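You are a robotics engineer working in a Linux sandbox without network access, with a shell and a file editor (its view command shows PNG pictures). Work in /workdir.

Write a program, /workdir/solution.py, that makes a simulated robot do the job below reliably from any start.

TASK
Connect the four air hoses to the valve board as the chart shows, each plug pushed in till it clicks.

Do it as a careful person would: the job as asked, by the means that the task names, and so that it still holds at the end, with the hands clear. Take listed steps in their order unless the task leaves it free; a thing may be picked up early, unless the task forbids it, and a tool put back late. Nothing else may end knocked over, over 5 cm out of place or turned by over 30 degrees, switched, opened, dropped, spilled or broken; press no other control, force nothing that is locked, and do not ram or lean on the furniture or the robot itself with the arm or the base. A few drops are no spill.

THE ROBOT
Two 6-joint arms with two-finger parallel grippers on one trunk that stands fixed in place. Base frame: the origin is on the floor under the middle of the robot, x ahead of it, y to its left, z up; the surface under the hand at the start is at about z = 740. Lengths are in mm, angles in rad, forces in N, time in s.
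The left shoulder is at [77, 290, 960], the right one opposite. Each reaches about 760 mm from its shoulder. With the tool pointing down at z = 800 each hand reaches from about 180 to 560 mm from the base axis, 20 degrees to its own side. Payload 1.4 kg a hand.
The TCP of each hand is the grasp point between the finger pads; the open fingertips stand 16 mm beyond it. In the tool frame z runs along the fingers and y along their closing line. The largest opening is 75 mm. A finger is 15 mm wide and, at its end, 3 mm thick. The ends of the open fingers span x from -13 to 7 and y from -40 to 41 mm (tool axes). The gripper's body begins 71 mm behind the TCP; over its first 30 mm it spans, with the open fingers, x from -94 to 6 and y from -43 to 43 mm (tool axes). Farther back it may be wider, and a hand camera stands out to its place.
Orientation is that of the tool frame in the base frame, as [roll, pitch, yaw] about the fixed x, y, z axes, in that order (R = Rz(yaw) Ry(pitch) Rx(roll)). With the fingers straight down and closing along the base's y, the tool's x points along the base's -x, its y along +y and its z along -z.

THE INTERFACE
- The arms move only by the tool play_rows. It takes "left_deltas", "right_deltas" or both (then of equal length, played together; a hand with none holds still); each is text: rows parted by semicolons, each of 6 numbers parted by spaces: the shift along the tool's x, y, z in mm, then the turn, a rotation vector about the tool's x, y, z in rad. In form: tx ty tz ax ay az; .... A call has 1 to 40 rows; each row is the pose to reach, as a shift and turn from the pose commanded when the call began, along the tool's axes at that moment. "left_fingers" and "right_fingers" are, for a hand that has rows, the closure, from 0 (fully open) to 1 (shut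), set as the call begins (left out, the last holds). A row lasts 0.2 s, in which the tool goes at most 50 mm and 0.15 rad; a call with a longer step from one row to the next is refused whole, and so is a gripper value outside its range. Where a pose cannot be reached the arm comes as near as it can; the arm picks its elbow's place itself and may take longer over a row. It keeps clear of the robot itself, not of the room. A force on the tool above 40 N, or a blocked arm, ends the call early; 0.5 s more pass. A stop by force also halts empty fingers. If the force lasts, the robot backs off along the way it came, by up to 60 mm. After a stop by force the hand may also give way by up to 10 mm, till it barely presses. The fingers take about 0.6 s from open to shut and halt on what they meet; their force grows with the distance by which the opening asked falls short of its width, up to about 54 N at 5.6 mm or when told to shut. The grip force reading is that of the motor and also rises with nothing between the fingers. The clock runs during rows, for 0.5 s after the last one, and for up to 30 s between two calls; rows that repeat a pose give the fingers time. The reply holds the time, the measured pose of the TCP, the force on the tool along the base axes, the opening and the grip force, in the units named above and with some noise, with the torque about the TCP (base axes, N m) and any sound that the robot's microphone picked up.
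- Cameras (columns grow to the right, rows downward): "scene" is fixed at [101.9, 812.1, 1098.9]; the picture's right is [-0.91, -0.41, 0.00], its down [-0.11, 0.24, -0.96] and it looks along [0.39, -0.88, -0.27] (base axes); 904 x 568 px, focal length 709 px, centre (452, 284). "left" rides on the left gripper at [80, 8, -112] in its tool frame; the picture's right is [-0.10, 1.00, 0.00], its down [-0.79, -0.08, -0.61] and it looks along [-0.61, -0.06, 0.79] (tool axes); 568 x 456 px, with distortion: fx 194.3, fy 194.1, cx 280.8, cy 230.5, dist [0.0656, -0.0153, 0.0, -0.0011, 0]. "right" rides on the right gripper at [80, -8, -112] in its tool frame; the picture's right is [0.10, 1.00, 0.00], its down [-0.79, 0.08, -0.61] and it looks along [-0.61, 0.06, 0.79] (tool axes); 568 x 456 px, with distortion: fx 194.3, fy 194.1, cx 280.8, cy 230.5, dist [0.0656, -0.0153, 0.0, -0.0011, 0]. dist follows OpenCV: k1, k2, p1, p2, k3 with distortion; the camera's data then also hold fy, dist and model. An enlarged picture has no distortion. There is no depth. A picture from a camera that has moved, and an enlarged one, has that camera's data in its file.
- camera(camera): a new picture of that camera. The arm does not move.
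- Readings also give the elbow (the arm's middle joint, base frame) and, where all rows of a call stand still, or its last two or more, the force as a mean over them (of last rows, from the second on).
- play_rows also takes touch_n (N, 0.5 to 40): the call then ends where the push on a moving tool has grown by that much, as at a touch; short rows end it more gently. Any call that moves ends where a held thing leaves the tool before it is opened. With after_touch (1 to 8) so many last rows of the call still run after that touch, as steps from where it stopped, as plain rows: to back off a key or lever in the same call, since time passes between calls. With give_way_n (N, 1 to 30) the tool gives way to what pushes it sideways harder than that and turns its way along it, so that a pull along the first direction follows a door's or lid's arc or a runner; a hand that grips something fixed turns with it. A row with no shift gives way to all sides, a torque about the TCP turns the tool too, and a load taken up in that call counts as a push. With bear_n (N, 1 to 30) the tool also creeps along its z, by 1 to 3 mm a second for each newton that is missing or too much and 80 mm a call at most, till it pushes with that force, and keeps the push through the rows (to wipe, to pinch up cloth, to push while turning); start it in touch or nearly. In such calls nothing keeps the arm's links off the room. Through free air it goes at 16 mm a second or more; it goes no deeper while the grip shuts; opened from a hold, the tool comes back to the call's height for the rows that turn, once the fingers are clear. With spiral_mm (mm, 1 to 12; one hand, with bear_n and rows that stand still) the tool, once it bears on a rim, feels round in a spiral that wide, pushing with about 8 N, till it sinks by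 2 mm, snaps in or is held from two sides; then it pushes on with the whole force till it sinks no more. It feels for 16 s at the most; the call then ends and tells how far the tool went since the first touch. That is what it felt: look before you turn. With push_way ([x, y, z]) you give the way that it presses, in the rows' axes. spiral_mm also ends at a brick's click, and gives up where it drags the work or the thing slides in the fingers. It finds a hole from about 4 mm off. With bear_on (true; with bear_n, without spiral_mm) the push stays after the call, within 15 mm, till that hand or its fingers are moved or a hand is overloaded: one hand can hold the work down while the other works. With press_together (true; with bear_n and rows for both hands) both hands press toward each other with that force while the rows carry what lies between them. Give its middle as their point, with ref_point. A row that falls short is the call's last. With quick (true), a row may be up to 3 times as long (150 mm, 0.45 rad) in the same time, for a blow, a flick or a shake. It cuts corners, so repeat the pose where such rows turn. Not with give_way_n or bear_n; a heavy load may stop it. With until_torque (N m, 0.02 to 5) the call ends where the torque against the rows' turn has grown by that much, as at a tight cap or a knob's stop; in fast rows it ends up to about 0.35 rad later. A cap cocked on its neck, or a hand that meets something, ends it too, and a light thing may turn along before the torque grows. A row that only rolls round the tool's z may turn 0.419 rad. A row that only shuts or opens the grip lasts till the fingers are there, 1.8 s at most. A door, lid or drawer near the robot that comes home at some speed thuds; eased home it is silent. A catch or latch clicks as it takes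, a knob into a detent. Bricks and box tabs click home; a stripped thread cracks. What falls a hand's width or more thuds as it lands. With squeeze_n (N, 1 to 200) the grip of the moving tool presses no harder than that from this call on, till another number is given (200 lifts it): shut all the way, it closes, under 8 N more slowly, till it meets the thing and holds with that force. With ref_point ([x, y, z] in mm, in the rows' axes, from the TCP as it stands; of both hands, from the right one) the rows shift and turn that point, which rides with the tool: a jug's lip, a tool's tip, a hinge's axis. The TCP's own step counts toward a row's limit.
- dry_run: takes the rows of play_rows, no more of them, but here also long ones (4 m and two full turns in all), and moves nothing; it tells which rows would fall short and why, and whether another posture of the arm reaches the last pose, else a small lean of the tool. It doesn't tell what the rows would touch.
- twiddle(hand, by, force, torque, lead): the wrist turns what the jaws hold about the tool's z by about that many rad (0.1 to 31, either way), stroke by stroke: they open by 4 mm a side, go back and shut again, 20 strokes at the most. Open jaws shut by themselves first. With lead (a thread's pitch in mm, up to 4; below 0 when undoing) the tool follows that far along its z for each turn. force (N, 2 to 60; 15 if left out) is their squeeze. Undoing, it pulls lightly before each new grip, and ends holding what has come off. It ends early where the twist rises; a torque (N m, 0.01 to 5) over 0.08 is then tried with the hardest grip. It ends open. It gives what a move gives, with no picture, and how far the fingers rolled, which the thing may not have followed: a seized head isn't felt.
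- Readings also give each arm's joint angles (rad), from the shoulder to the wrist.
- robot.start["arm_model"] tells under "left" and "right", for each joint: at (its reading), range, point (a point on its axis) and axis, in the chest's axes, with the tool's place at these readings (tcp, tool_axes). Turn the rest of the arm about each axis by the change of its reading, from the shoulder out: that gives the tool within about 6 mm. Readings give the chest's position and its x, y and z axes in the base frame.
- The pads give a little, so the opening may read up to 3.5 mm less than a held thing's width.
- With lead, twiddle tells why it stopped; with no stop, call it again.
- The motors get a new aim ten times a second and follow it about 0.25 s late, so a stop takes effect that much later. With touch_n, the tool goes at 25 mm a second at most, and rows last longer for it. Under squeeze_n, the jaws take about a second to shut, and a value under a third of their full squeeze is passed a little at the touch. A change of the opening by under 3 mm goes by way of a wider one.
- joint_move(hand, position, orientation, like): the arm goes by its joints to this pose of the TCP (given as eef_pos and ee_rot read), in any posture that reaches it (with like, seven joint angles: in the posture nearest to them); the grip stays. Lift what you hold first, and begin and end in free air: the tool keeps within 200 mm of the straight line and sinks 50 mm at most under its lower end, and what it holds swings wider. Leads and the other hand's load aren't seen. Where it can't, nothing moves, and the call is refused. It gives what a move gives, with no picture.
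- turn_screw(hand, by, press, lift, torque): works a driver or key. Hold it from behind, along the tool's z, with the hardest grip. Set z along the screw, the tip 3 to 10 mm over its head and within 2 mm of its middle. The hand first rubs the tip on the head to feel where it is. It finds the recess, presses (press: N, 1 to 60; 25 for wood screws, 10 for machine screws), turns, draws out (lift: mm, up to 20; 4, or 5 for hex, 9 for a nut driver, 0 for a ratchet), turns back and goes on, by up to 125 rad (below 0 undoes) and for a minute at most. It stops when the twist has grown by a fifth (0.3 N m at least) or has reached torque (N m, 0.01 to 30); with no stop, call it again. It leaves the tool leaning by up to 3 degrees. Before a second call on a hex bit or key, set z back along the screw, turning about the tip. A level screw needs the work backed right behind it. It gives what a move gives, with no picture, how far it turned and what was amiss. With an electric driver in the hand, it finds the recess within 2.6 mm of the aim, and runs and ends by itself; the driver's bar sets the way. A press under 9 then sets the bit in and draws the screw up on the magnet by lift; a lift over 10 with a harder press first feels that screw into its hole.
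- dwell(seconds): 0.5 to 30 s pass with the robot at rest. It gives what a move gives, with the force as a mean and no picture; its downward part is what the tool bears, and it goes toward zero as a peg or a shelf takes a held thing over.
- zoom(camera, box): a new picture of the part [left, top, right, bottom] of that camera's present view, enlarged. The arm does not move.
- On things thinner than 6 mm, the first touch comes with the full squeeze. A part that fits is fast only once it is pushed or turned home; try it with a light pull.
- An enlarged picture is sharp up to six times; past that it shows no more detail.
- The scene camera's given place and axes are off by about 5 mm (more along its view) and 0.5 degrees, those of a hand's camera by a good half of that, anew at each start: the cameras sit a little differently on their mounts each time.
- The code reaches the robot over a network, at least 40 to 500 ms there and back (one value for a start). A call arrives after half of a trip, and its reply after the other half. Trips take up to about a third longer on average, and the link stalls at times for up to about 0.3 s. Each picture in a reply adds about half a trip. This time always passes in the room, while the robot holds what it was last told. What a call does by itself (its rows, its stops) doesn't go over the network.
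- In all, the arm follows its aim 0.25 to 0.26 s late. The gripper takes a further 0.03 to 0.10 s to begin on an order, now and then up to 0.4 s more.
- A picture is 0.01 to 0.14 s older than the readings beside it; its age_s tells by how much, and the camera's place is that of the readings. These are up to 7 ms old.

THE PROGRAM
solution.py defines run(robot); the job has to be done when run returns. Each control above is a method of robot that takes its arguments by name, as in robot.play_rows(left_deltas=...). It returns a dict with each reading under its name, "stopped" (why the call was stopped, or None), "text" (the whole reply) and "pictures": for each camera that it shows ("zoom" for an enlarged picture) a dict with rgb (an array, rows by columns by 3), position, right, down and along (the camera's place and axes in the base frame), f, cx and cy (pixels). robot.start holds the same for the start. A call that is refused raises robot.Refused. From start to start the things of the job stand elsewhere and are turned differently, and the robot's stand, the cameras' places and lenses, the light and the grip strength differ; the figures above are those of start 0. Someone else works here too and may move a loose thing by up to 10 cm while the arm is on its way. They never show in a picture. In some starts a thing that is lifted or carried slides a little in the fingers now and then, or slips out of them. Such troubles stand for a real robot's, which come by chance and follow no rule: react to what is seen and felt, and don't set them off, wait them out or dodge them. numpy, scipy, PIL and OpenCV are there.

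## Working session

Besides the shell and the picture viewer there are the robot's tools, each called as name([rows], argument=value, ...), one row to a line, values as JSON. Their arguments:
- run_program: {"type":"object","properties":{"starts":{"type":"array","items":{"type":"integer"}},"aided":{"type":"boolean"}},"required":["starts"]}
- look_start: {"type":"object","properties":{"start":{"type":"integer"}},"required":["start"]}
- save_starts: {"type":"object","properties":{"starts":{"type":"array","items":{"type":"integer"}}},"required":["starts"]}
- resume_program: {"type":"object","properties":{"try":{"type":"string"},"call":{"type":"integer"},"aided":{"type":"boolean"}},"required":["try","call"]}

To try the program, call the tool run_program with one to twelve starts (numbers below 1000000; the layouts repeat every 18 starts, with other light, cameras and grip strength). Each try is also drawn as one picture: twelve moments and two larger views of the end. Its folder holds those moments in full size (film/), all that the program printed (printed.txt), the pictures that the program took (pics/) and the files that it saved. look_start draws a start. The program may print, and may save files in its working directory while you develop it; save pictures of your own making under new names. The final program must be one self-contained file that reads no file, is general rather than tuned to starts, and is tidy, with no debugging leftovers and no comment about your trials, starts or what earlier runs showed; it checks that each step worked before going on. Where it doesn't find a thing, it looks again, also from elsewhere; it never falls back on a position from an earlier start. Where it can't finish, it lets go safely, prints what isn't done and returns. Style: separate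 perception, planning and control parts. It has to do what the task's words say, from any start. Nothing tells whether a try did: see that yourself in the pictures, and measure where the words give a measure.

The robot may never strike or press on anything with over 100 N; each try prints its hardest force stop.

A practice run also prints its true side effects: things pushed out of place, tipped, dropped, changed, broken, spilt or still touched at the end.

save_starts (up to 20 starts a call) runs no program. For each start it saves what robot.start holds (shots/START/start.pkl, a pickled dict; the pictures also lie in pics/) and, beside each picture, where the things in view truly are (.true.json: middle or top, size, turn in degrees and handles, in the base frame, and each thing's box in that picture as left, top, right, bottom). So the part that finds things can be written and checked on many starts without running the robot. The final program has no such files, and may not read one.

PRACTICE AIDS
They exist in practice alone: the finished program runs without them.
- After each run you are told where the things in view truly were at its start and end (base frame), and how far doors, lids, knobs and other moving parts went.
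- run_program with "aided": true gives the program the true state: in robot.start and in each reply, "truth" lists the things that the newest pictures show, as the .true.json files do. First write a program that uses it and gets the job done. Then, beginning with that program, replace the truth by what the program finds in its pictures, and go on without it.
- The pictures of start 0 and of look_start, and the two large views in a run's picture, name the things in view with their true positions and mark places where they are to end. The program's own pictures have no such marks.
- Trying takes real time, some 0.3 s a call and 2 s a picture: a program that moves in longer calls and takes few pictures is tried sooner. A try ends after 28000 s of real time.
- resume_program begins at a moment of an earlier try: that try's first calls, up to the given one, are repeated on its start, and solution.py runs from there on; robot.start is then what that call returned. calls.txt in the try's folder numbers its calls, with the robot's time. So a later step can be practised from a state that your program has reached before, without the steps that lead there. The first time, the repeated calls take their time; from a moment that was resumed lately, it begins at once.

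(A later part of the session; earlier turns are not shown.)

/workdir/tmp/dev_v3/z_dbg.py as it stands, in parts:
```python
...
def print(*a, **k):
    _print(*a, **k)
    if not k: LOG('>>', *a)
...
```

```bash
cd /workdir/dev; cat v17.py v9.py v12.py p6.py p7.py st.py; python3 st.py ../runs/025_start60 | cut -c1-220; python3 st.py ../runs/025_start41 | cut -c1-220
```

```text
"""top views with the step that was taken"""
exec(open('/workdir/dev/v12.py').read().split("if __name__=='__main__':\n    if len")[0])
import re
ims=[]
for k in map(int,sys.argv[1:]):
    v=V[k]; t=Table([mk(s) for s in v['views']]); t.plugs=[Plug(c,Pose(p,R)) for c,p,R in v['plugs']]; im,px=topview(t,1.0); l=v['step']
    if l:
        a=np.array([float(x) for x in l.split('[')[1].split(']')[0].split()]); cv2.circle(im,px(a),8,(255,0,255),1)
        if 'place None' not in l:
            b=np.array([float(x) for x in l.split('array([')[1].split(']')[0].split(',')]); cv2.arrowedLine(im,px(a),px(b),(0,0,0),1,tipLength=0.05)
    cv2.putText(im,f"{k} c{v['c']}",(5,20),0,0.6,(255,255,255),2); ims.append(im)
mont('/workdir/tmp/m.png',ims,2,None)
"""collects close looks and survey pictures with calibration and truth"""
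exec(open('/workdir/dev/ld.py').read())
C=[];V=[]
for run in sys.argv[1:]:
    L=load(run); notes=pickle.load(open(f'/workdir/runs/{run}/notes.pkl','rb')); st=L[0][2]
    y0={11:-50,16:-50,12:50,17:50}.get(int(run.split('start')[1])%18,0)
    plans=[n for n in notes if n[1]=='plan']; cal={}
    for h in HANDS: cal[h]=Calibration(Chain(st,h),read_pose(st,h).inverse()@camera_pose(st['pictures'][h])); cal[h].values=plans[0][4][h]
    def view(c):
        h=L[c][1]['camera']; last=[x[2] for x in L[:c+1] if h+'_eef_pos' in x[2]][-1]; p=L[c][2]['pictures']['zoom']
        q=cal[h].chain.solve(camera_pose(p)@cal[h].mount.inverse(),np.array(last[h+'_joint angles'])[JOINTS])[0]; K=cal[h].camera(q)
        tr=[(o['name'].split()[0],np.array(o['centre'])-[475,y0,740],o['tilt']) for o in L[c][2].get('truth',[]) if 'plug' in o['name']]
        return dict(run=run,c=c,hand=h,rgb=p['rgb'],f=p['f'],cen=(p['cx'],p['cy']),cam=(K.p,K.R),tint=plans[0][5][h],truth=tr)
    steps={int(l.split()[0]):l for l in open(f'/workdir/runs/{run}/dbg.txt') if ' STEP ' in l}
    for n in plans[:24]:
        c=n[0]; ids=[]; i=c
        while len(ids)<4: 
            if L[i][0]=='zoom': ids.append(i)
            i-=1
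        V.append(dict(run=run,c=c,views=[view(i) for i in ids[::-1]],plugs=n[2],seated=n[3],step=steps.get(c)))
        if c not in steps: continue
        l=steps[c]; col=l.split()[3]; xy=np.array([float(v) for v in l.split('[')[1].split(']')[0].split()])
        p=min((p for p in n[2] if p[0]==col),key=lambda p:np.linalg.norm(p[1]-xy))
        for i in range(c+1,c+8):
            if i<len(L) and L[i][0]=='zoom' and 600<L[i][2]['pictures']['zoom']['f']<850: C.append(dict(view(i),colour=col,guess=p[1:]))
pickle.dump(C,open('/workdir/tmp/close.pkl','wb')); pickle.dump(V,open('/workdir/tmp/survey.pkl','wb')); print(len(C),len(V))
src=open('/workdir/dev/v11.py').read().split("if __name__")[0]; exec(src)
V=pickle.load(open('/workdir/tmp/survey.pkl','rb'))
if __name__=='__main__':
    if len(sys.argv)<2: print([(k,v['run'],v['c'],v['seated']) for k,v in enumerate(V)])
    ims=[]
    for k in map(int,sys.argv[1:]):
        t0=time.time(); t=table_of(V[k]); print(k,time.time()-t0,len(t.stretches)); ims.append(topview(t)[0])
    if ims: mont('/workdir/tmp/m.png',ims,2,None)
exec(open('/workdir/dev/ld.py').read())
exec('CH='+open('/workdir/dev/v11.py').read().split("CH=")[1].split("if __name__")[0])
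V=pickle.load(open('/workdir/tmp/survey.pkl','rb'))
cache={}
def planner_for(run):
    if run not in cache:
        cache.clear()
        L=load(run); notes=pickle.load(open(f'/workdir/runs/{run}/notes.pkl','rb')); plan=[n for n in notes if n[1]=='plan'][0]
        class R: start=L[0][2]
        link=Link(R); arms=[Arm(link,h) for h in HANDS]
        for a in arms: a.model.values=plan[4][a.hand]
        cache[run]=Planner(arms,CH)
    return cache[run]
def txt(s):
    d=np.degrees
    return s and f"{s.arm.hand} {s.part.colour} {type(s.part).__name__} {s.part.pose.p[:2].round()} -> {PORT_NAMES[s.port] if s.port is not None else (s.place.p[:2].round(), int(d(s.place.heading)))} grip {d([s.grip.lean,s.grip.roll,s.grip.skew]).round()} gap {s.grip.gap:.0f} cost {s.cost:.1f}"
if __name__=='__main__':
  ids=[int(a) for a in sys.argv[1:]] or range(len(V))
  for k in ids:
    v=V[k]; P=planner_for(v['run']); P.seated=set(v['seated']); t=table_of(v); t0=time.time(); s=P.next_step(t)
    o=(v['step'] or '').split(); old=' '.join(o[2:]).replace('array','').replace('np.float64','').replace('port False place','').replace('place None','')
    print(k,v['run'][4:],'%.1fs'%(time.time()-t0),txt(s),'   || ',old[:90].strip(),flush=True)
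exec(open('/workdir/dev/p6.py').read().split("if __name__=='__main__':\n  ids")[0])
ims=[]
for k in map(int,sys.argv[1:]):
    v=V[k]; P=planner_for(v['run']); P.seated=set(v['seated']); t=table_of(v); print('==',k,v['run'],[PORT_NAMES[p] for p in v['seated']])
    hs=P.hoses(t); im,px=topview(t); ims.append(im)
    for s in sorted(P.drawing_steps(hs,t),key=lambda s:s.cost)[:2]: print('   draw',txt(s))
    for p in hs[0].plugs:
        print('  plug',p.colour,p.pose.p.round(),[ (o.colour[0],type(o).__name__[0],float(pinch_risk(p,[make_grip(Plug,36)],o)[0].round(1))) for o in t.neighbours(p)])
        print('     ease',txt(cheapest(P.moving_steps(p,*P.handy_places(p,t),t)))); print('     clear',txt(cheapest(P.clearing_steps(p,t))))
    for s in sorted(P.plugging_steps(hs[0],t),key=lambda s:s.cost)[:2]: print('   plug',txt(s))
    s=P.next_step(t)
    if s is not None:
        cv2.circle(im,px(s.part.pose.p),9,(255,0,255),1)
        if s.place is not None: cv2.arrowedLine(im,px(s.part.pose.p),px(s.place.p),(0,0,0),1,tipLength=0.05)
    cv2.putText(im,str(k),(5,25),0,0.9,(255,255,255),2)
mont('/workdir/tmp/m.png',ims,2,None)
"""one line per step"""
import sys,re
for run in sys.argv[1:]:
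    print('==',run); cur=None
    for l in open(f'/workdir/runs/{run}/dbg.txt'):
        w=l.split()
        if w[1]=='STEP':
            if cur: print(cur)
            m=re.search(r'STEP (\w)\w+ (\w+) \[(.*?)\] (\w+) port (\w+) place (.*) grip \[(.*?)\] gap (\d+) cost (\S+)',l); xy=m[3].split()
            to=m[5] if m[5]!='False' else ','.join(re.findall(r'-?\d+',m[6].replace('float64',''))[:2])
            cur=f"{w[0]:>4} {m[1]} {m[2]:6} {m[4][0]} {xy[0]:>5}{xy[1]:>6} >{to:9} c{m[9]:>5} "
        elif w[1]=='approach': cur+=f"[{' '.join(l.split('grip [')[1].split(']')[0].replace('.','').split())} g{w[-5]} c{w[-3]}] "
        elif w[1]=='shut': cur+='gap'+w[-2]+' '
        elif w[1]=='held': cur+='H'+w[-1][1:]+' '
        elif w[1]=='tip' and w[2]=='rub': cur+='r'
        elif w[1]=='tip' and w[2]=='shove' and float(w[3])>20: cur+=' P'+l.split('[')[1].split()[0]
        elif w[1]=='TEXT' and cur: cur+=' snap' if 'snap' in l else ' {'+' '.join(w[2:])[:60]+'}'
        elif w[1]=='>>' and 'Setback' in l: cur+=' !!'+' '.join(w[3:])
        elif w[1] in('TRACE','REFUSED') or w[1]=='>>' and ('Not' in l or 'Stopping' in l): print(l.strip())
    print(cur)
== ../runs/025_start60
  50 l blue   P -190.    0. >-190,310  c  1.6 [0 0 180 g26 c0.4] gap15.7 
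  72 l yellow S -151.  117. >-190,276  c -4.0 [15 0 0 g15 c0.0] gap2.0 
 106 l red    P -126.  336. >-126,305  c-12.0 [15 0 180 g26 c0.0] gap15.4 
 139 l blue   S -173.  128. >-168,18   c  4.1 [15 0 180 g15 c20.0] 
 142 r blue   S -182.  182. >-176,72   c  4.7 [28 0 180 g10 c9.5] 
 145 l blue   S -186.  196. >-179,87   c  4.3 [15 0 0 g10 c13.0] gap2.0 
 167 l blue   P -190.  199. >-60,310   c -3.9 [15 0 0 g26 c0.0] gap15.7 
 188 l yellow S -169.    7. >-186,49   c 11.1 [15 0 180 g15 c0.0] gap2.0 
 210 l green  P -152.  -32. >2B        c  4.4 [38 0 0 g26 c0.0] gap14.8 H.75 rrrrrrH.74 r snap P10.
 268 l red    S -104.  276. >-137,296  c 12.0 [15 0 0 g15 c0.0] gap2.6 
 295 l blue   S  -63.  244. >-98,259   c 12.2 [15 0 0 g15 c0.0] gap1.7 
 317 r green  P  -55.  209. >L1        c  0.2 [38 0 -16 g32 c2.1] gap15.4 H.73 rr snap P12.7
 355 l blue   P -100.  274. >C2        c  9.8 [38 0 -16 g32 c0.9] gap15.4 H.72 r snap P9.8 {stopped in row 9 (left hand): the arm was blocked; the comma} P9.9 {stopped in row 9 (left hand): the arm was blocked; the comma
 394 l blue   P -159.  -93. >1A        c  3.3 [38 0 16 g32 c3.1] gap15.1 H.68 r snap P9.1 P9.2 {stopped in row 8 (left hand): the arm was blocked; the comma} P9.9
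 432 l red    P  -96.   30. >1B        c  1.9 [33 8 16 g32 c1.4] gap15.1 H.66 r snap P9.4 P9.6
 468 l red    P -164.  291. >C1        c  5.6 [38 0 0 g26 c25.0] 
 471 l yellow P -198.    4. >2A        c 16.5  !!the way to the yellow hose is barred.
 482 l red    P -163.  291. >C1        c  5.6 [38 8 0 g26 c24.6] 
 485 r red    S -153.  222. >-132,212  c 15.9 [28 -9 180 g10 c2.2] gap1.7  {right hand out of reach, approached as far as the arm can: r} {left hand out of reach, approached as far as the arm can: ro} {left hand out of r
507 REFUSED joint_move it found no way there; nothing moved
 507 l yellow P -127.  337. >-127,305  c-10.4  {left hand out of reach, approached as far as the arm can: ro} {left hand out of reach, approached as far as the arm can: ro} !!the way to the yellow hose is barred. {left h
523 REFUSED joint_move it found no way there; nothing moved
530 REFUSED joint_move it found no way there; nothing moved
 523 l yellow P -127.  337. >-127,305  c -8.8  {left hand out of reach, approached as far as the arm can: ro} {left hand out of reach, approached as far as the arm can: ro} !!the way to the yellow hose is barred. {left h
539 REFUSED joint_move it found no way there; nothing moved
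540 REFUSED joint_move it found no way there; nothing moved
541 REFUSED joint_move it found no way there; nothing moved
 539 l yellow P -127.  336. >-127,305  c -7.6  {left hand out of reach, approached as far as the arm can: ro} {the right forearm leant on something, up to 26 N | stopped i} !!the way to the yellow hose is barred. {left h
 553 l yellow P -128.  337. >-128,305  c -6.8  {left hand out of reach, approached as far as the arm can: ro} {the right forearm leant on something, up to 5 N} {the right forearm leant on something, up to 25 N | stopped 
573 REFUSED joint_move it found no way there; nothing moved
 569 l yellow P -127.  337. >-127,305  c -5.3  {the right forearm leant on something, up to 14 N | stopped i} {left hand out of reach, approached as far as the arm can: ro} !!the way to the yellow hose is barred. {left h
587 REFUSED joint_move it found no way there; nothing moved
588 REFUSED joint_move it found no way there; nothing moved
 585 l red    P -161.  289. >C1        c  0.0  {the right forearm leant on something, up to 12 N | stopped i} {left hand out of reach, approached as far as the arm can: ro} !!the way to the red hose is barred. {left hand
604 REFUSED joint_move it found no way there; nothing moved
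 600 l red    P -162.  289. >C1        c  1.4  {the right forearm leant on something, up to 13 N | stopped i} {left hand out of reach, approached as far as the arm can: ro} !!the way to the red hose is barred. {left hand
620 REFUSED joint_move it found no way there; nothing moved
 616 l red    P -162.  289. >C1        c  2.6  {the right forearm leant on something, up to 12 N | stopped i} {left hand out of reach, approached as far as the arm can: ro} !!the way to the red hose is barred. {left hand
634 REFUSED joint_move it found no way there; nothing moved
 632 l red    P -162.  288. >C1        c  3.9  {the right forearm leant on something, up to 11 N | stopped i} {stopped in row 4 (left hand): the arm was blocked (arm near } !!the way to the red hose is barred. {the right
 647 l red    P -162.  290. >C1        c  5.3  {left hand out of reach, approached as far as the arm can: ro} {left hand out of reach, approached as far as the arm can: ro} !!the way to the red hose is barred. {left hand
 663 l red    P -161.  290. >C1        c  6.5  {left hand out of reach, approached as far as the arm can: ro} {left hand out of reach, approached as far as the arm can: ro} !!the way to the red hose is barred. {left hand
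683 REFUSED joint_move it found no way there; nothing moved
 679 l red    P -162.  290. >C1        c  7.7  {the right forearm leant on something, up to 10 N | stopped i} {left hand out of reach, approached as far as the arm can: ro} !!the way to the red hose is barred. {left hand
 695 l red    P -162.  289. >C1        c  8.9  {left hand out of reach, approached as far as the arm can: ro} {left hand out of reach, approached as far as the arm can: ro} !!the way to the red hose is barred. {left hand
711 REFUSED joint_move it found no way there; nothing moved
712 REFUSED joint_move it found no way there; nothing moved
713 REFUSED joint_move it found no way there; nothing moved
 711 l red    P -162.  290. >C1        c 10.1  {the right forearm leant on something, up to 10 N | stopped i} {left hand out of reach, approached as far as the arm can: ro} !!the way to the red hose is barred. {left hand
 725 l red    P -162.  289. >C1        c 11.6  {the right forearm leant on something, up to 9 N | stopped in} {left hand out of reach, approached as far as the arm can: ro} !!the way to the red hose is barred. {left hand
741 REFUSED joint_move it found no way there; nothing moved
 741 l red    P -161.  290. >C1        c 12.5  {left hand out of reach, approached as far as the arm can: ro} {left hand out of reach, approached as far as the arm can: ro} !!the way to the red hose is barred. {left hand
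 756 l red    P -161.  290. >C1        c 14.0  {left hand out of reach, approached as far as the arm can: ro} {left hand out of reach, approached as far as the arm can: ro} !!the way to the red hose is barred. {left hand
 772 l red    P -161.  289. >C1        c 15.2  {the right forearm leant on something, up to 10 N | stopped i} {left hand out of reach, approached as far as the arm can: ro} !!the way to the red hose is barred. {left hand
792 REFUSED joint_move it found no way there; nothing moved
 788 l red    S -151.  223. >-99,216   c 16.0  {left hand out of reach, approached as far as the arm can: ro} {the right forearm leant on something, up to 34 N | hardest p} !!the way to the red hose is barred. {the right
 804 l red    P -161.  289. >C1        c 16.5  {hardest press of base, trunk or arm so far: 34 N} {left hand out of reach, approached as far as the arm can: ro} {hardest press of base, trunk or arm so far: 34 N} {left ha
 820 r red    S -157.  244. >-155,195  c 15.9  {hardest press of base, trunk or arm so far: 34 N} {hardest press of base, trunk or arm so far: 34 N} !!the way to the red hose is barred. {hardest press of base, trunk or a
 829 l red    S -159.  254. >-151,208  c 14.8  {hardest press of base, trunk or arm so far: 34 N}[15 0 0 g15 c0.0]  {hardest press of base, trunk or arm so far: 34 N} {hardest press of base, trunk or arm so far: 34 N} {h
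858 REFUSED joint_move it found no way there; nothing moved
 848 l red    P -143.  241. >C1        c  1.2  {hardest press of base, trunk or arm so far: 34 N}[38 0 0 g26 c1.2]  {hardest press of base, trunk or arm so far: 34 N} {hardest press of base, trunk or arm so far: 34 N} {h
 869 l red    P -147.  246. >C1        c  2.6  {hardest press of base, trunk or arm so far: 34 N}[38 0 8 g29 c2.6]  {hardest press of base, trunk or arm so far: 34 N} {hardest press of base, trunk or arm so far: 34 N} {h
900 REFUSED joint_move it found no way there; nothing moved
 890 l red    P -151.  248. >C1        c  2.6  {hardest press of base, trunk or arm so far: 34 N}[38 0 -8 g29 c2.6]  {hardest press of base, trunk or arm so far: 34 N} {hardest press of base, trunk or arm so far: 34 N} {
923 REFUSED joint_move it found no way there; nothing moved
935 >> Not done: no plug has clicked into C1, 2A, L2
 911 l red    P -144.  246. >C1        c  5.1  {hardest press of base, trunk or arm so far: 34 N}[38 -8 0 g26 c3.9]  {hardest press of base, trunk or arm so far: 34 N} {hardest press of base, trunk or arm so far: 34 N} {
== ../runs/025_start41
  50 r green  P  -46. -222. >L1        c  0.2 [38 0 8 g29 c0.2] gap15.4 H.71 r snap P12.7
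  83 l green  P  -39.  110. >2B        c  0.3 [38 -8 0 g26 c0.3] gap15.4 H.69 r snap P12.6
 118 l red    P -182.  118. >-180,310  c -6.0 [15 0 180 g26 c0.0] gap15.4 
 139 l yellow P  -51.  257. >-130,310  c -5.1 [15 0 0 g26 c0.0] gap15.6 
 161 l yellow S -112.  213. >-148,226  c  5.0 [15 0 0 g15 c0.0] gap1.8 
 183 l blue   P  -95.  187. >-90,310   c -5.6 [15 0 0 g26 c0.0] gap15.6 
 218 l blue   P  -93.  -30. >1A        c  0.3 [38 0 0 g26 c0.0] gap15.4 H.68 r snap P12.2
 265 l yellow S -101.  290. >-140,187  c  1.6  !!the yellow hose doesn't lie where it did.
 290 l blue   S -123.  254. >-103,202  c 12.9 [15 0 180 g15 c0.0] gap2.0 
 324 l yellow S -104.  325. >-136,220  c  1.6 [15 0 0 g15 c0.0] gap2.0 
 357 l yellow S  -91.  304. >-98,195   c  5.6  !!the yellow hose doesn't lie where it did.
 382 l yellow S  -90.  306. >-97,196   c  7.3  !!the yellow hose doesn't lie where it did.
 407 l blue   S -119.  271. >-110,174  c 13.5 [15 0 0 g15 c0.0] gap2.2 
 441 l yellow S  -91.  303. >-98,193   c  9.9  !!the yellow hose doesn't lie where it did.
 466 l yellow S  -91.  300. >-97,190   c  9.7  !!the yellow hose doesn't lie where it did.
 491 l blue   S -121.  270. >-113,180  c 14.1 [15 0 0 g15 c0.0] gap1.8 
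 524 l yellow S -106.  265. >-110,155  c  5.6 [15 0 0 g15 c0.0] gap0.0  !!the fingers have no proper hold on the yellow hose.
 555 l blue   P  -86.  336. >C2        c  5.6 [38 0 0 g26 c23.3] 
 558 l yellow S -117.  370. >-118,260  c  3.5 [15 9 0 g15 c2.5] gap2.0 
 591 l blue   P  -92.  354. >C2        c  4.1 [38 0 -8 g29 c24.2] 
 594 l yellow S -112.  368. >-127,259  c  3.2 [15 9 0 g10 c1.9] gap0.0  !!the fingers have no proper hold on the yellow hose.
 625 l blue   S -113.  291. >-129,232  c 15.1 [15 0 0 g15 c0.0] gap1.1 
 658 l blue   S -133.  266. >-87,209   c 15.5 [15 0 180 g15 c0.0] gap1.8 
 692 l blue   P  -85.  342. >C2        c  4.6 [38 0 0 g26 c24.0] 
 695 l yellow S -110.  370. >-126,261  c  4.4 [15 0 15 g20 c4.1] gap2.2  {heard: thud} {heard: thud}
 729 l blue   P  -78.  350. >C2        c  0.0 [38 0 0 g26 c0.0] gap15.4 H.64 r snap P12.4
 774 l red    P -177.  -28. >1B        c  0.2 [38 0 0 g26 c0.0] gap15.4 H.67 r snap P9.4
905 >> Not done: no plug has clicked into 2A, L2
 821 l red    P -177.  286. >C1        c  0.2 [38 8 -8 g29 c0.5] gap14.7 H.77 r snap P12.5
```

```bash
cd /workdir/dev; python3 v17.py 24 26 27 28 29 30; ls /workdir/runs | tail -30
```

```text
015_start18
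016_start18
017_start18
018_start1
018_start2
018_start4
018_start5
019_start5
020_start5
021_start0
021_start12
021_start14
021_start16
021_start5
021_start8
022_start14
023_start0
023_start16
024_start37
024_start38
024_start39
024_start40
024_start42
024_start43
025_start41
025_start44
025_start47
025_start50
025_start57
025_start60
```

View /workdir/tmp/m.png

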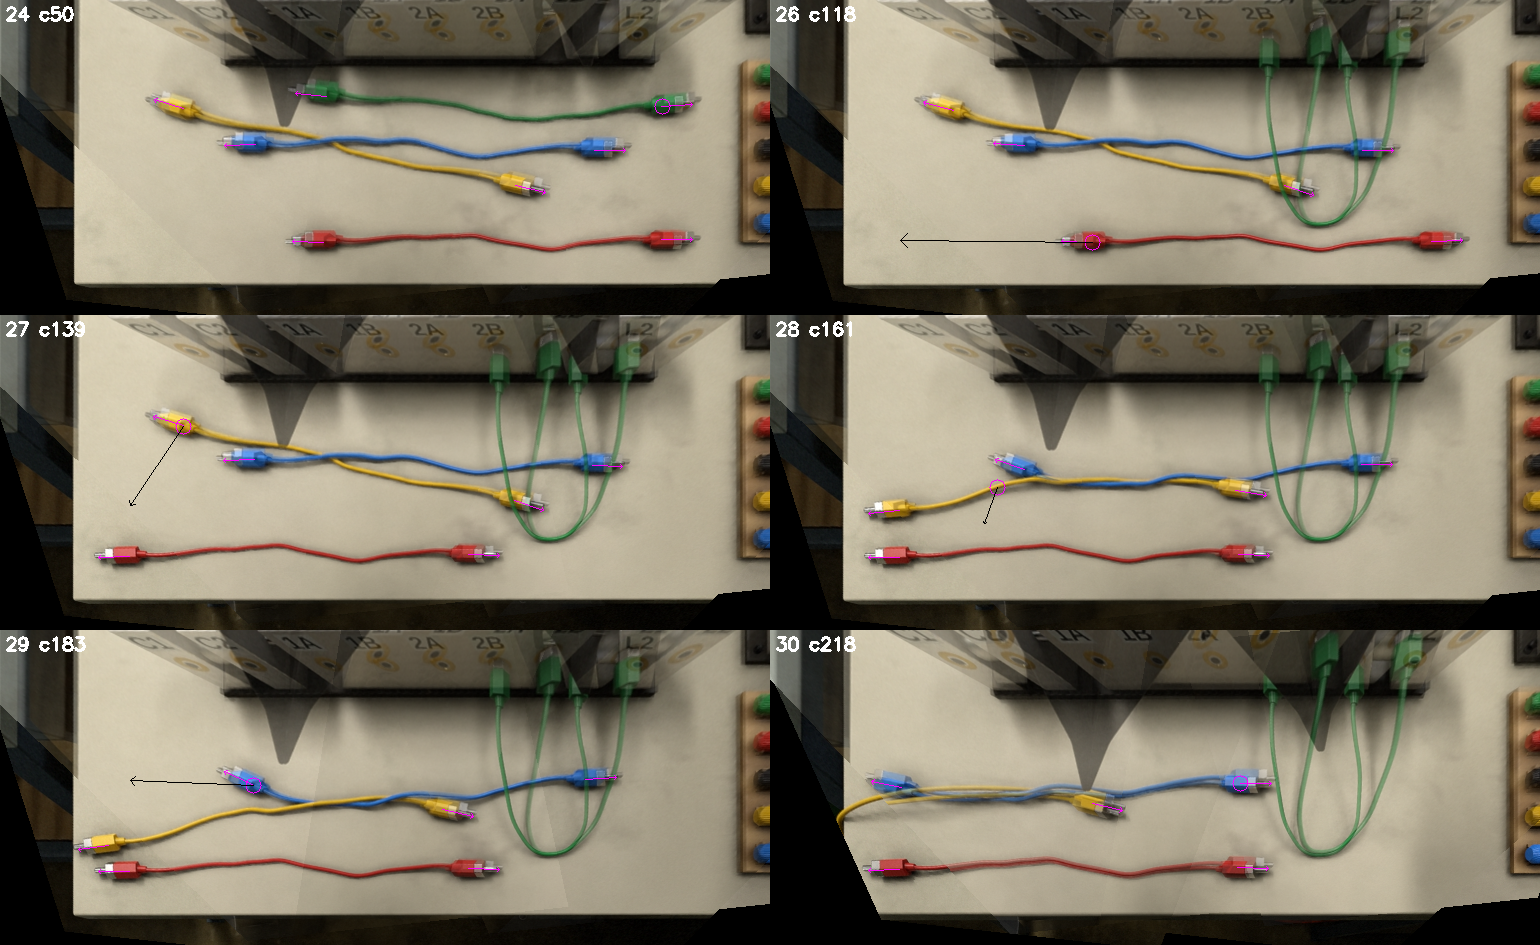

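```bash
cd /workdir/dev; python3 v17.py 0 1 2 3 6 7 8 9
```

```text
(no output)
```

View /workdir/tmp/m.png

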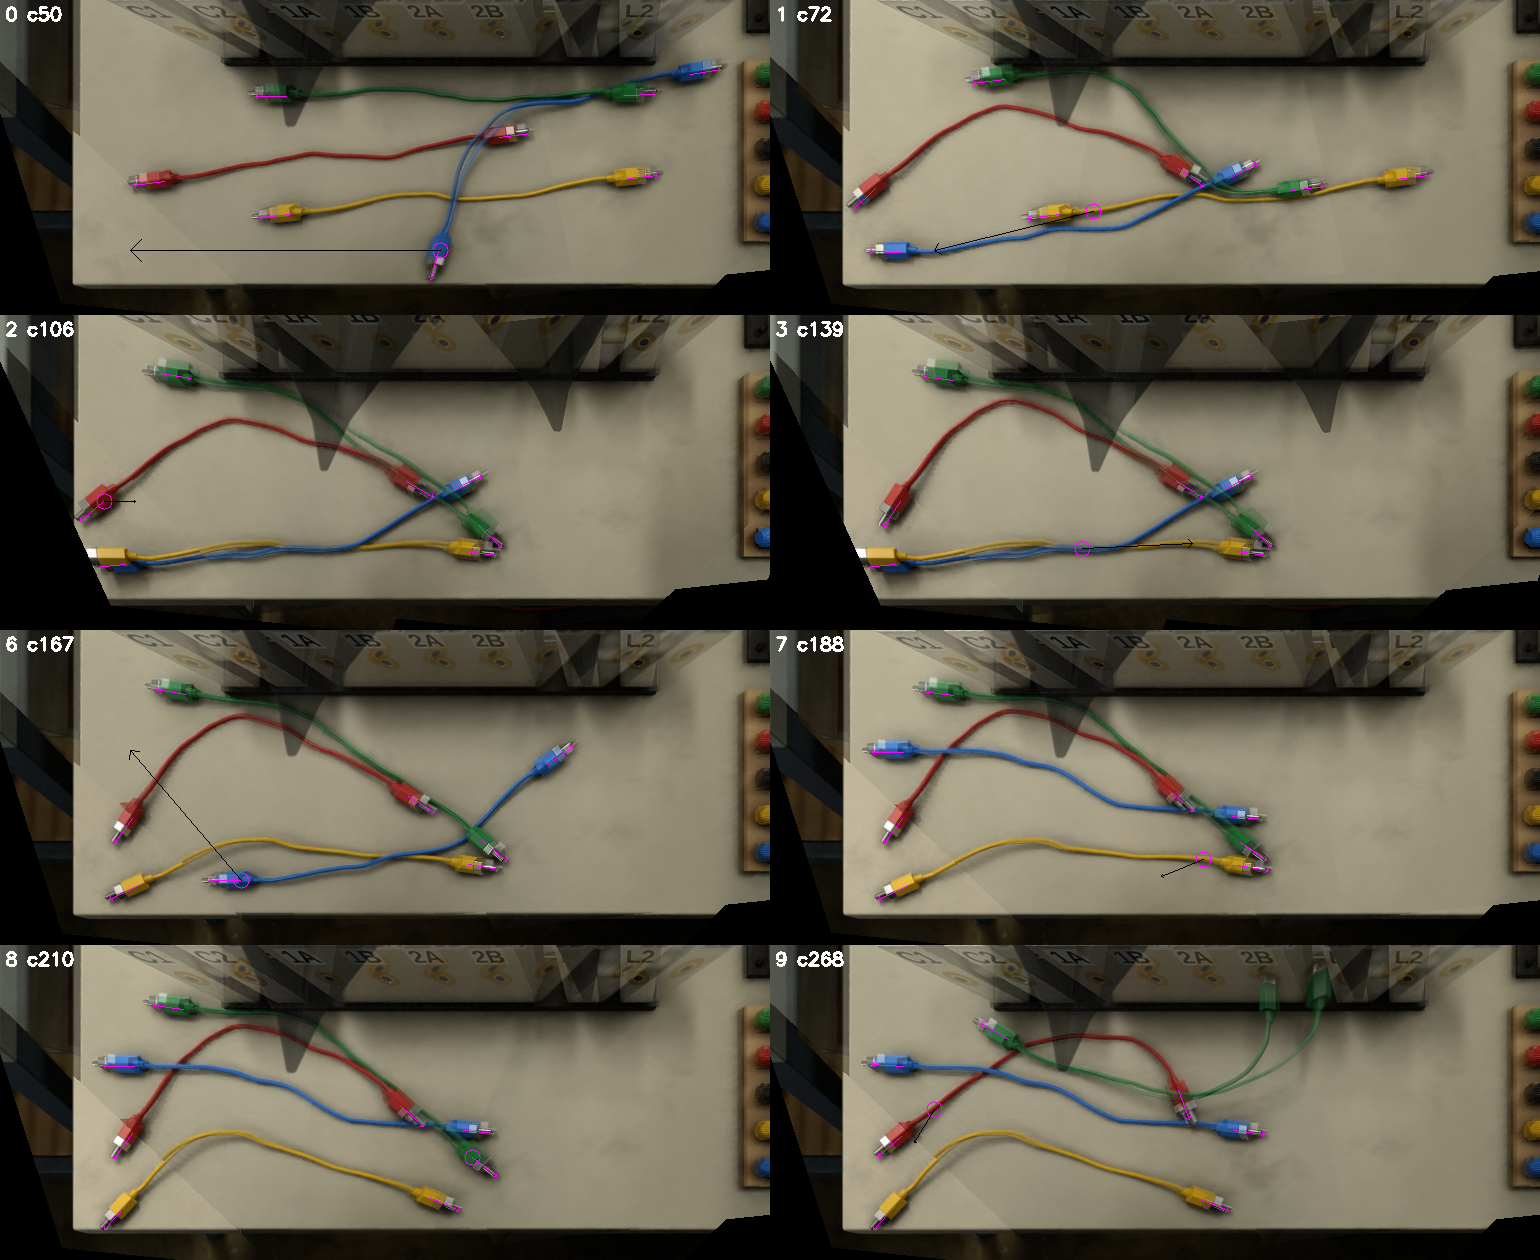

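```bash
cd /workdir/dev; cat lay.py; ls /workdir/shots; cat v11.py; cat ld.py
```

```text
import pickle,numpy as np,cv2
L=pickle.load(open('/workdir/tmp/layouts.pkl','rb'))
C={'red':(0,0,220),'green':(0,150,0),'blue':(220,80,0),'yellow':(0,190,220)}
PY=[196,144,75,25,-25,-75,-144,-196]; ch=['red','blue','blue','red','yellow','green','green','yellow']
s=0.55
def P(x,y): return (int((370-y)*s),int((40-x)*s))
T=[]
for k in range(18):
    im=np.full((int(290*s),int(700*s),3),245,np.uint8)
    cv2.rectangle(im,P(30,216),P(0,-216),(120,120,120),-1); cv2.line(im,P(-230,370),P(-230,-330),(0,0,0),1); cv2.rectangle(im,P(-2,-303),P(-182,-330),(80,120,160),-1)
    for y,c in zip(PY,ch): cv2.circle(im,P(8,y),4,C[c],-1)
    for c,(a,b) in L[k].items():
        cv2.line(im,P(*a),P(*b),C[c],1,cv2.LINE_AA)
        for p in (a,b): cv2.circle(im,P(*p),5,C[c],-1)
    cv2.putText(im,str(k),(3,16),0,0.6,(0,0,0),1); cv2.rectangle(im,(0,0),(im.shape[1]-1,im.shape[0]-1),(0,0,0),1); T.append(im)
cv2.imwrite('/workdir/tmp/m.png',np.vstack([np.hstack(T[i:i+3]) for i in range(0,18,3)]))
0
1
10
11
12
13
14
15
16
17
2
3
4
5
6
7
8
9
import pickle,sys,time,os
sys.path.insert(0,"/workdir/dev")
for f in ('a_head','b_view','c_board','d_plug','d2_sense','dbg'): exec(open('/workdir/dev/'+f+'.py').read())
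from mont import mont
np.set_printoptions(precision=2,suppress=True,linewidth=200)
CH=['red','blue','blue','red','yellow','green','green','yellow']
def mk(s,point=None):
    v=View(s['rgb'],Pose(*s['cam']),s['f'],np.array(s['cen']))
    if point is None: point=v.on_plane(np.array([284.,226.]),2,0)
    return Sight(v,Colours(v.rgb,s['tint']),v.f/np.linalg.norm(v.camera.p-point))
BGR={'red':(255,0,0),'green':(0,255,0),'blue':(0,128,255),'yellow':(255,255,0)}
def topview(table,k=1.3):
    g=table_grid((-255,-330),(60,440),1/k,3.)[::-1,::-1]; im=np.zeros(g.shape,np.float32); n=np.zeros(g.shape[:2]+(1,))
    for s in table.sights[:4]:
        px=s.view.pixels(g); ok=s.view.shows(px)[...,None]; im+=sample(s.view.rgb,px)*ok; n+=ok
    im=np.ascontiguousarray(np.clip(im/np.maximum(n,1),0,255).astype(np.uint8))
    P=lambda p:(int((440-p[1])*k),int((60-p[0])*k))
    for s in table.stretches: cv2.line(im,P(s.pose([-3,0,0])),P(s.pose([3,0,0])),(255,255,255),1); cv2.circle(im,P(s.pose.p),1,(0,0,0),-1)
    for p in table.plugs: cv2.arrowedLine(im,P(p.pose.p),P(p.pose([31,0,0])),(255,0,255),1)
    return im,P
def table_of(v):
    t=Table([mk(s) for s in v['views']])
    t.plugs=[p for c in COLOURS for p in find_plugs(t.sights,c,v['seated'],sum(CH[i]==c and i not in v['seated'] for i in range(8)))]
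    t.stretches=find_stretches(t.sights,COLOURS,*TABLE_CORNERS); return t
if __name__=='__main__':
  V=pickle.load(open('/workdir/tmp/survey.pkl','rb')); E=[]; T=[]
  for k,v in enumerate(V):
    t0=time.time(); sights=[mk(s) for s in v['views']]; truth={(t[0],*t[1]) for s in v['views'] for t in s['truth']}; msg=''
    for c in COLOURS:
        tr=[np.array(t[1:]) for t in truth if t[0]==c and 0<t[3]<25]; ps=find_plugs(sights,c,v['seated'],9)
        for p in ps:
            d=[p.pose([10.2,0,0])-t for t in tr]
            if d and min(map(np.linalg.norm,d))<9: E.append([*min(d,key=np.linalg.norm),p.quality])
            else: msg+=f' FALSE {c}{p.pose.p.round()}h{np.degrees(p.pose.heading):.0f}q{p.quality:.2f}'
        for t in tr:
            if not any(np.linalg.norm(p.pose([10.2,0,0])-t)<9 for p in ps) and str(t.round(-1)) not in msg: msg+=f' MISS {c}{t.round(-1)}'
    T.append(time.time()-t0); em=empty_ports(sights)
    if em&set(v['seated']) or len(em)+len(v['seated'])<8: msg+=f' PORTS false-empty {em&set(v["seated"])} unseen {set(range(8))-em-set(v["seated"])}'
    if msg: print(k,v['run'],v['c'],msg,flush=True)
  E=np.array(E); print(len(E),E.mean(0),E.std(0),np.percentile(E[:,3],[0,2,10]),np.mean(T))
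import pickle,sys,time,os
sys.path.insert(0,"/workdir/dev")
for f in ('a_head','b_view','c_board','d_plug','d2_sense','e_arm','g_plan','h_arm','i_ins','i_job','dbg'): exec(open('/workdir/dev/'+f+'.py').read())
from mont import mont
np.set_printoptions(precision=2,suppress=True,linewidth=200)
def load(run): return pickle.load(open(f'/workdir/runs/{run}/log.pkl','rb'))
def toolview(L,i):
    """view with the camera in the nominal tool frame"""
    h=L[i][1]['camera']; st=L[0][2]; p=L[i][2]['pictures']['zoom']
    return View(p['rgb'],read_pose(st,h).inverse()@camera_pose(st['pictures'][h]),p['f'],np.array([p['cx'],p['cy']]))
def replay_views(L,hand,upto=10**9,learn=True):
    """all zooms of a hand with q; learns the calibration from wide ones"""
    st=L[0][2]; ch=Chain(st,hand); cal=Calibration(ch,read_pose(st,hand).inverse()@camera_pose(st['pictures'][hand])); last=st; out={}
    for i,(n,kw,r) in enumerate(L[:upto]):
        if hand+'_eef_pos' in r: last=r
        if n=='zoom' and kw['camera']==hand:
            p=r['pictures']['zoom']; q=ch.solve(camera_pose(p)@cal.mount.inverse(),np.array(last[hand+'_joint angles'])[JOINTS])[0]
            v=View(p['rgb'],cal.camera(q),p['f'],np.array([p['cx'],p['cy']])); fix=None
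            if learn and p['f']<560:
                fix=(track_board(v) if len(cal.sightings)>3 else None) or find_board(v)
                if fix: cal.learn(q,fix)
            out[i]=(v,q,fix)
    return cal,{i:(v.seen_from(cal.camera(q)),q,f) for i,(v,q,f) in out.items()}
def joint_log(L):
    """(call, hand, q before, aim before, aim, q after, rows, stopped)"""
    st=L[0][2]; ch={h:Chain(st,h) for h in HANDS}; aim={h:None for h in HANDS}; last=st; out=[]
    for i,(n,kw,r) in enumerate(L):
        if n=='joint_move': aim[kw['hand']]=Pose(np.array(kw['position']),Rotation.from_euler('xyz',kw['orientation']).as_matrix())
        if n=='play_rows':
            h=[x for x in kw if 'deltas' in x][0].split('_')[0]
            rows=np.array([[float(v) for v in row.split()] for row in kw[h+'_deltas'].split(';')])
            a0=aim[h]; aim[h]=aim[h]@Pose(rows[-1,:3],turn(rows[-1,3:]))
            q0=ch[h].solve(read_pose(last,h),np.array(last[h+'_joint angles'])[JOINTS])[0]; q1=ch[h].solve(read_pose(r,h),np.array(r[h+'_joint angles'])[JOINTS])[0]
            out.append((i,h,q0,ch[h].solve(a0,q0)[0],ch[h].solve(aim[h],q1)[0],q1,len(rows),r['stopped']))
            if r['stopped']: aim[h]=read_pose(r,h)
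        if 'left_eef_pos' in r: last=r
    return ch,out
```

```bash
cd /workdir/dev; ls /workdir/shots/6 /workdir/shots/6/pics; python3 - <<'E'
import cv2,numpy as np
T=[]
for k in range(18):
    im=cv2.imread(f'/workdir/shots/{k}/pics/000_left.png')
    im=im[:,:][::-1,::-1].copy() if False else im
    T.append(im)
print(T[0].shape)
E
python3 lay.py
```

```text
/workdir/shots/6:
pics
start.pkl

/workdir/shots/6/pics:
000_left.json
000_left.png
000_left.true.json
000_right.json
000_right.png
000_right.true.json
000_scene.json
000_scene.png
000_scene.true.json
(456, 568, 3)
```

View /workdir/tmp/m.png

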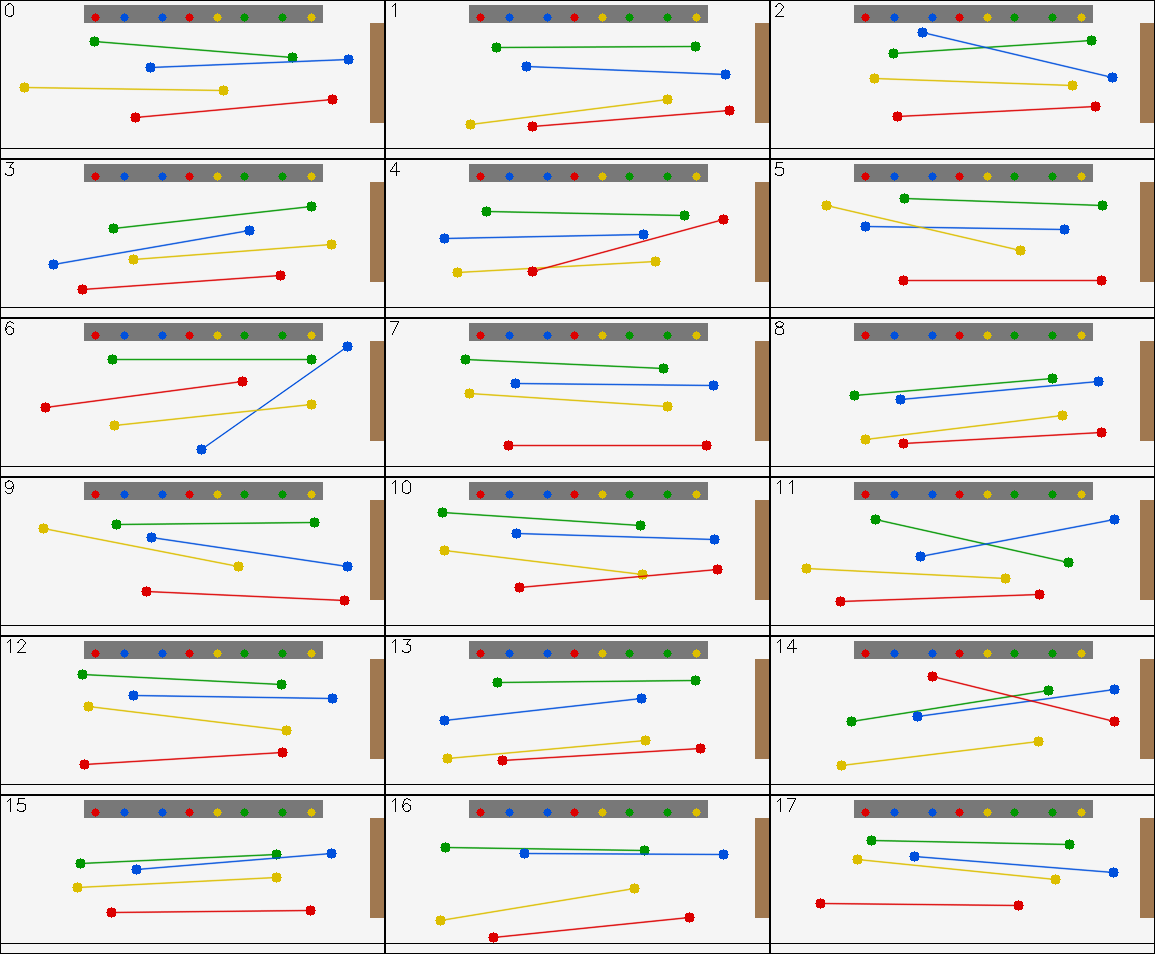

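```bash
cd /workdir/dev; cat r5.py; awk '$1>=466 && $1<=512' ../runs/025_start60/dbg.txt | cut -c1-330; python3 r5.py 025_start60 466 512
```

```text
"""commanded vs measured"""
exec(open('/workdir/dev/ld.py').read())
run=sys.argv[1]; L=load(run); notes=pickle.load(open(f'/workdir/runs/{run}/notes.pkl','rb')); plan=[n for n in notes if n[1]=='plan'][0]
class R: start=L[0][2]
link=Link(R); arms={h:Arm(link,h) for h in HANDS}
for a in arms.values(): a.model.values=plan[4][a.hand]
ch,J=joint_log(L); lo,hi=map(int,sys.argv[2:4])
for i,h,q0,a0,a1,q1,n,st in J:
    if lo<=i<=hi:
        m=arms[h].model; print(i,h,'rows',n,'dt %.1f'%(L[i][2]['clock']-L[i-1][2].get('clock',0)),'aim',m.tool(a1).p.round(1),'is',m.tool(q1).p.round(1),'q',q1.round(2),'dq',((a1-q1)*1000).round(),L[i][2][h+'_contact_force'],st and 'STOP')
468 PLUGS r(-164,291,95;0.3) y(-198,4,-111;1.5) y(-201,317,130;0.5) cpu 146 real 1386
468 STEP left red [-164.  291.    7.] Plug port C1 place None grip [38.  8.  0.] gap 26 cost 5.6
471   approach [-162.2  293.1    7.2] h 93 q 0.62 grip [38.  0.  0.] gap 26 cost 25.0 was 5.6
471 PLUGS r(-162,293,93;0.6) y(-198,4,-111;1.5) y(-201,317,130;0.5) cpu 151 real 1399
471 STEP left yellow [-198.    4.    7.] Plug port 2A place None grip [38.  0.  0.] gap 26 cost 16.5
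472 >> Setback: the way to the yellow hose is barred.
482 PLUGS r(-163,291,95;0.3) y(-197,4,-111;1.4) y(-201,317,129;0.5) cpu 153 real 1424
482 STEP left red [-163.  291.    7.] Plug port C1 place None grip [38.  8.  0.] gap 26 cost 5.6
485   approach [-161.8  293.5    7.4] h 93 q 0.63 grip [38.  8.  0.] gap 26 cost 24.6 was 5.6
485 PLUGS r(-162,293,93;0.6) y(-197,4,-111;1.4) y(-201,317,129;0.5) cpu 160 real 1441
485 STEP right red [-153.  222.    3.] Stretch port False place (array([-132.,  212.,    3.]), np.float64(-102.0)) grip [ 28.  -9. 180.] gap 15 cost 15.9
488   approach [-156.2  221.3    2.8] h -75 q 0.00 grip [ 28.  -9. 180.] gap 10 cost 2.2 was 2.9
490   pick [-155.4  221.6    2.8] [0. 0.] h -74 q 0.00
494   down [ 6.  15.8  5.1] [ 2.5 -0.6 -0.1] F [-0.2, -0.8, 1.4] gap 10.4 0.1
495   shut [ 5.7 15.6  4.3] [ 2.5 -0.6 -0.2] F [-1.0, -2.3, 1.8] gap 1.7 55.0
497 >> The red hose has been moved to make the job easier.
498   TEXT right hand out of reach, approached as far as the arm can: row 1 (row 1: the arm is stretched; short by 25.0 mm and 0.035 rad)
501   TEXT left hand out of reach, approached as far as the arm can: row 3 (row 3: the arm would meet the other arm; short by 24.0 mm and 0.0 rad)
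503   TEXT left hand out of reach, approached as far as the arm can: row 1 (row 1: the arm would meet the other arm; short by 5.0 mm and 0.0 rad)
507 PLUGS r(-161,291,95;1.1) y(-193,20,-110;0.9) y(-127,337,109;0.5) cpu 163 real 1505
507 STEP left yellow [-127.  337.    7.] Plug port False place (array([-127.,  305.,    7.]), np.float64(109.0)) grip [15.  0.  0.] gap 26 cost -10.4
507 REFUSED joint_move it found no way there; nothing moved
508   TEXT left hand out of reach, approached as far as the arm can: row 1 (row 1: the arm would meet the other arm; short by 8.0 mm and 0.07 rad) | the right forearm leant on something, up to 9 N
510   TEXT left hand out of reach, approached as far as the arm can: row 14 (row 14: the arm would meet the other arm; short by 11.0 mm and 0.14 rad)
510 >> Setback: the way to the yellow hose is barred.
469 right rows 9 dt 1111.4 aim [-207.8 -392.   242.2] is [-193.8 -390.6  236.8] q [-0.33  0.04  1.8   1.31  1.57 -0.31] dq [-10. -34.  16.  37.   9. -45.] [3.1, 0.4, 0.5] None
470 left rows 19 dt 4.9 aim [-154.2  288.2   81.5] is [-154.6  284.6   87.4] q [0.29 0.44 2.   1.14 2.17 1.99] dq [ -2.  19.   7. -17.  17.  12.] [-0.2, -1.0, 0.4] None
472 right rows 3 dt 1122.5 aim [-206.5 -388.2  241.9] is [-194.9 -389.4  236.6] q [-0.33  0.04  1.8   1.31  1.56 -0.32] dq [ -9. -32.  13.  33.  -7. -42.] [2.4, -0.4, 0.4] None
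473 left rows 1 dt 1.3 aim [-154.5  284.9   86.7] is [-154.6  284.7   86.7] q [0.29 0.44 2.   1.13 2.17 1.99] dq [-2.  0. -1.  0. -1.  0.] [0.2, -0.2, -0.4] None
474 left rows 6 dt 2.2 aim [-154.5  284.9   86.7] is [-154.6  284.7   86.8] q [0.28 0.44 2.   1.13 2.16 1.98] dq [-1.  1. -1.  1.  0.  2.] [-0.2, 0.0, -0.2] None
475 left rows 5 dt 1.9 aim [-149.   285.9  124.6] is [-152.7  285.3  116.9] q [0.28 0.38 1.95 1.24 2.16 1.98] dq [ -4. -16. -16.  15.   3.  -6.] [-0.8, -0.3, -2.9] None
476 left rows 17 dt 4.3 aim [-198.4  391.   241.4] is [-201.5  390.8  240. ] q [-0.31  0.03  1.81  1.34  1.61 -0.33] dq [ -2.  19. -24.  14. -11. -14.] [-3.7, -1.3, -2.1] None
477 left rows 9 dt 2.6 aim [-190.3  165.3  241. ] is [-192.5  168.1  240.2] q [0.47 0.13 1.69 1.35 1.6  0.43] dq [  0.  16. -20.   9.  -5.  17.] [-4.0, 1.8, -1.0] None
478 right rows 10 dt 2.8 aim [-110.3 -164.9  228.6] is [ -97.7 -166.7  226.8] q [0.34 0.45 1.32 1.38 1.55 0.34] dq [ 15. -25.  33.  14.  -3.  10.] [-5.6, -2.8, -3.1] None
483 right rows 10 dt 1144.1 aim [-207.8 -391.9  242.2] is [-192.5 -391.7  236.5] q [-0.33  0.05  1.79  1.32  1.57 -0.32] dq [ -6. -45.  26.  32.  14. -38.] [2.5, -0.8, 1.9] None
484 left rows 18 dt 4.7 aim [-153.9  287.6   81.4] is [-155.   283.9   85.8] q [0.29 0.45 2.   1.13 2.16 1.98] dq [ -2.  15.   5. -14.  19.  14.] [0.1, 0.1, 1.2] None
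486 left rows 18 dt 1160.5 aim [-198.4  391.   241.4] is [-200.3  390.5  240.3] q [-0.31  0.03  1.8   1.34  1.61 -0.33] dq [ -3.  13. -17.  11.  -8. -10.] [-2.9, -1.5, -1.5] None
487 right rows 21 dt 5.1 aim [-171.9  213.9   69.2] is [-146.6  214.    81.7] q [ 1.08  1.07  0.85  0.75  1.36 -0.7 ] dq [ 36. -31. 105. -55. -13.   1.] [-0.4, -1.5, 1.9] None
489 right rows 5 dt 1168.0 aim [-169.1  213.5   25.4] is [-144.1  216.2   37.7] q [ 1.07  1.15  0.89  0.65  1.35 -0.75] dq [ 30. -34. 113. -60. -21.  -0.] [-0.6, 0.0, 1.4] None
491 right rows 10 dt 1171.4 aim [-158.5  217.7   38.5] is [-137.7  216.7   38.5] q [ 1.06  1.15  0.88  0.64  1.35 -0.76] dq [ 29. -51. 102. -53. -10.  11.] [-2.3, -2.6, 1.1] None
492 right rows 10 dt 2.9 aim [-171.   231.3   49.4] is [-147.3  225.1   37.4] q [ 1.08  1.14  0.92  0.59  1.34 -0.76] dq [ 37. -67.  90. -47.  -9.  19.] [-0.5, -1.1, -0.4] None
493 right rows 10 dt 2.8 aim [-173.5  231.9   49.2] is [-150.9  226.8   39.3] q [ 1.09  1.13  0.92  0.59  1.34 -0.75] dq [ 34. -62.  87. -45.  -9.  24.] [0.1, 0.1, -0.6] None
494 right rows 9 dt 2.6 aim [-180.1  228.1    6.5] is [-150.7  233.    23.3] q [ 1.09  1.18  0.9   0.55  1.33 -0.74] dq [ 36. -29. 117. -62. -13.  27.] [-0.2, -0.8, 1.4] None
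495 right rows 6 dt 2.3 aim [-180.1  228.1    6.5] is [-151.   232.8   22.5] q [ 1.09  1.18  0.9   0.55  1.33 -0.74] dq [ 36. -28. 114. -59. -14.  25.] [-1.0, -2.3, 1.8] None
496 right rows 8 dt 2.4 aim [-178.7  233.2   82.3] is [-155.8  229.5   57.8] q [ 1.1   1.1   0.91  0.63  1.33 -0.73] dq [ 39. -97.  98. -32.  11.  26.] [4.3, 4.6, -2.1] None
497 right rows 10 dt 2.9 aim [-142.2  228.9   49.3] is [-121.   233.2   59.1] q [ 1.04  1.39  0.31  0.93  1.4  -0.29] dq [  28. -111.  253. -109.   10.   29.] [-1.5, -2.9, 1.8] None
498 right rows 1 dt 1.1 aim [-121.1  233.2   59.1] is [-120.9  233.3   59.1] q [ 1.04  1.41  0.28  0.95  1.4  -0.29] dq [ -0. -15.  31. -16.  -1.  -2.] [-1.9, -2.7, 1.1] None
500 right rows 6 dt 2.0 aim [-120.9  233.3   59.1] is [-120.5  236.8   68.3] q [ 1.04  1.41  0.24  0.96  1.4  -0.29] dq [ -1.  -3.  37. -16.   3.   2.] [0.1, -0.8, 1.1] None
501 left rows 9 dt 1.6 aim [-190.3  165.3  241. ] is [-194.1  319.4  241.9] q [-0.05 -0.01  1.83  1.34  1.6  -0.09] dq [ 517.  152. -159.   23.  -12.  538.] [3.0, 0.8, 1.1] None
503 left rows 7 dt 1.0 aim [-189.5  166.8  240.8] is [-193.6  295.1  241.7] q [ 0.04 -0.    1.83  1.34  1.61 -0.02] dq [ 423.  148. -156.   21.   -3.  463.] [-2.6, 1.5, -1.4] None
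508 left rows 21 dt 1200.7 aim [-125.9  213.2   79.2] is [-188.2  304.4  241.9] q [0.03 0.   1.82 1.32 1.65 0.02] dq [ 282.  389.  199. -361.  159. 2245.] [-2.3, 4.9, -1.1] None
510 left rows 20 dt 3.6 aim [-130.2  338.2   80.3] is [-142.8  328.5  148.5] q [-0.1   0.14  2.04  1.    1.83  1.28] dq [  -2.  158.  108. -188.   46.  528.] [0.1, 0.0, 1.7] None
512 left rows 1 dt 1.1 aim [-142.8  328.5  148.5] is [-142.3  327.9  148.5] q [-0.1   0.14  2.04  0.99  1.83  1.28] dq [-1.  1. -1.  2.  2. -4.] [0.3, 0.1, 0.2] None
```

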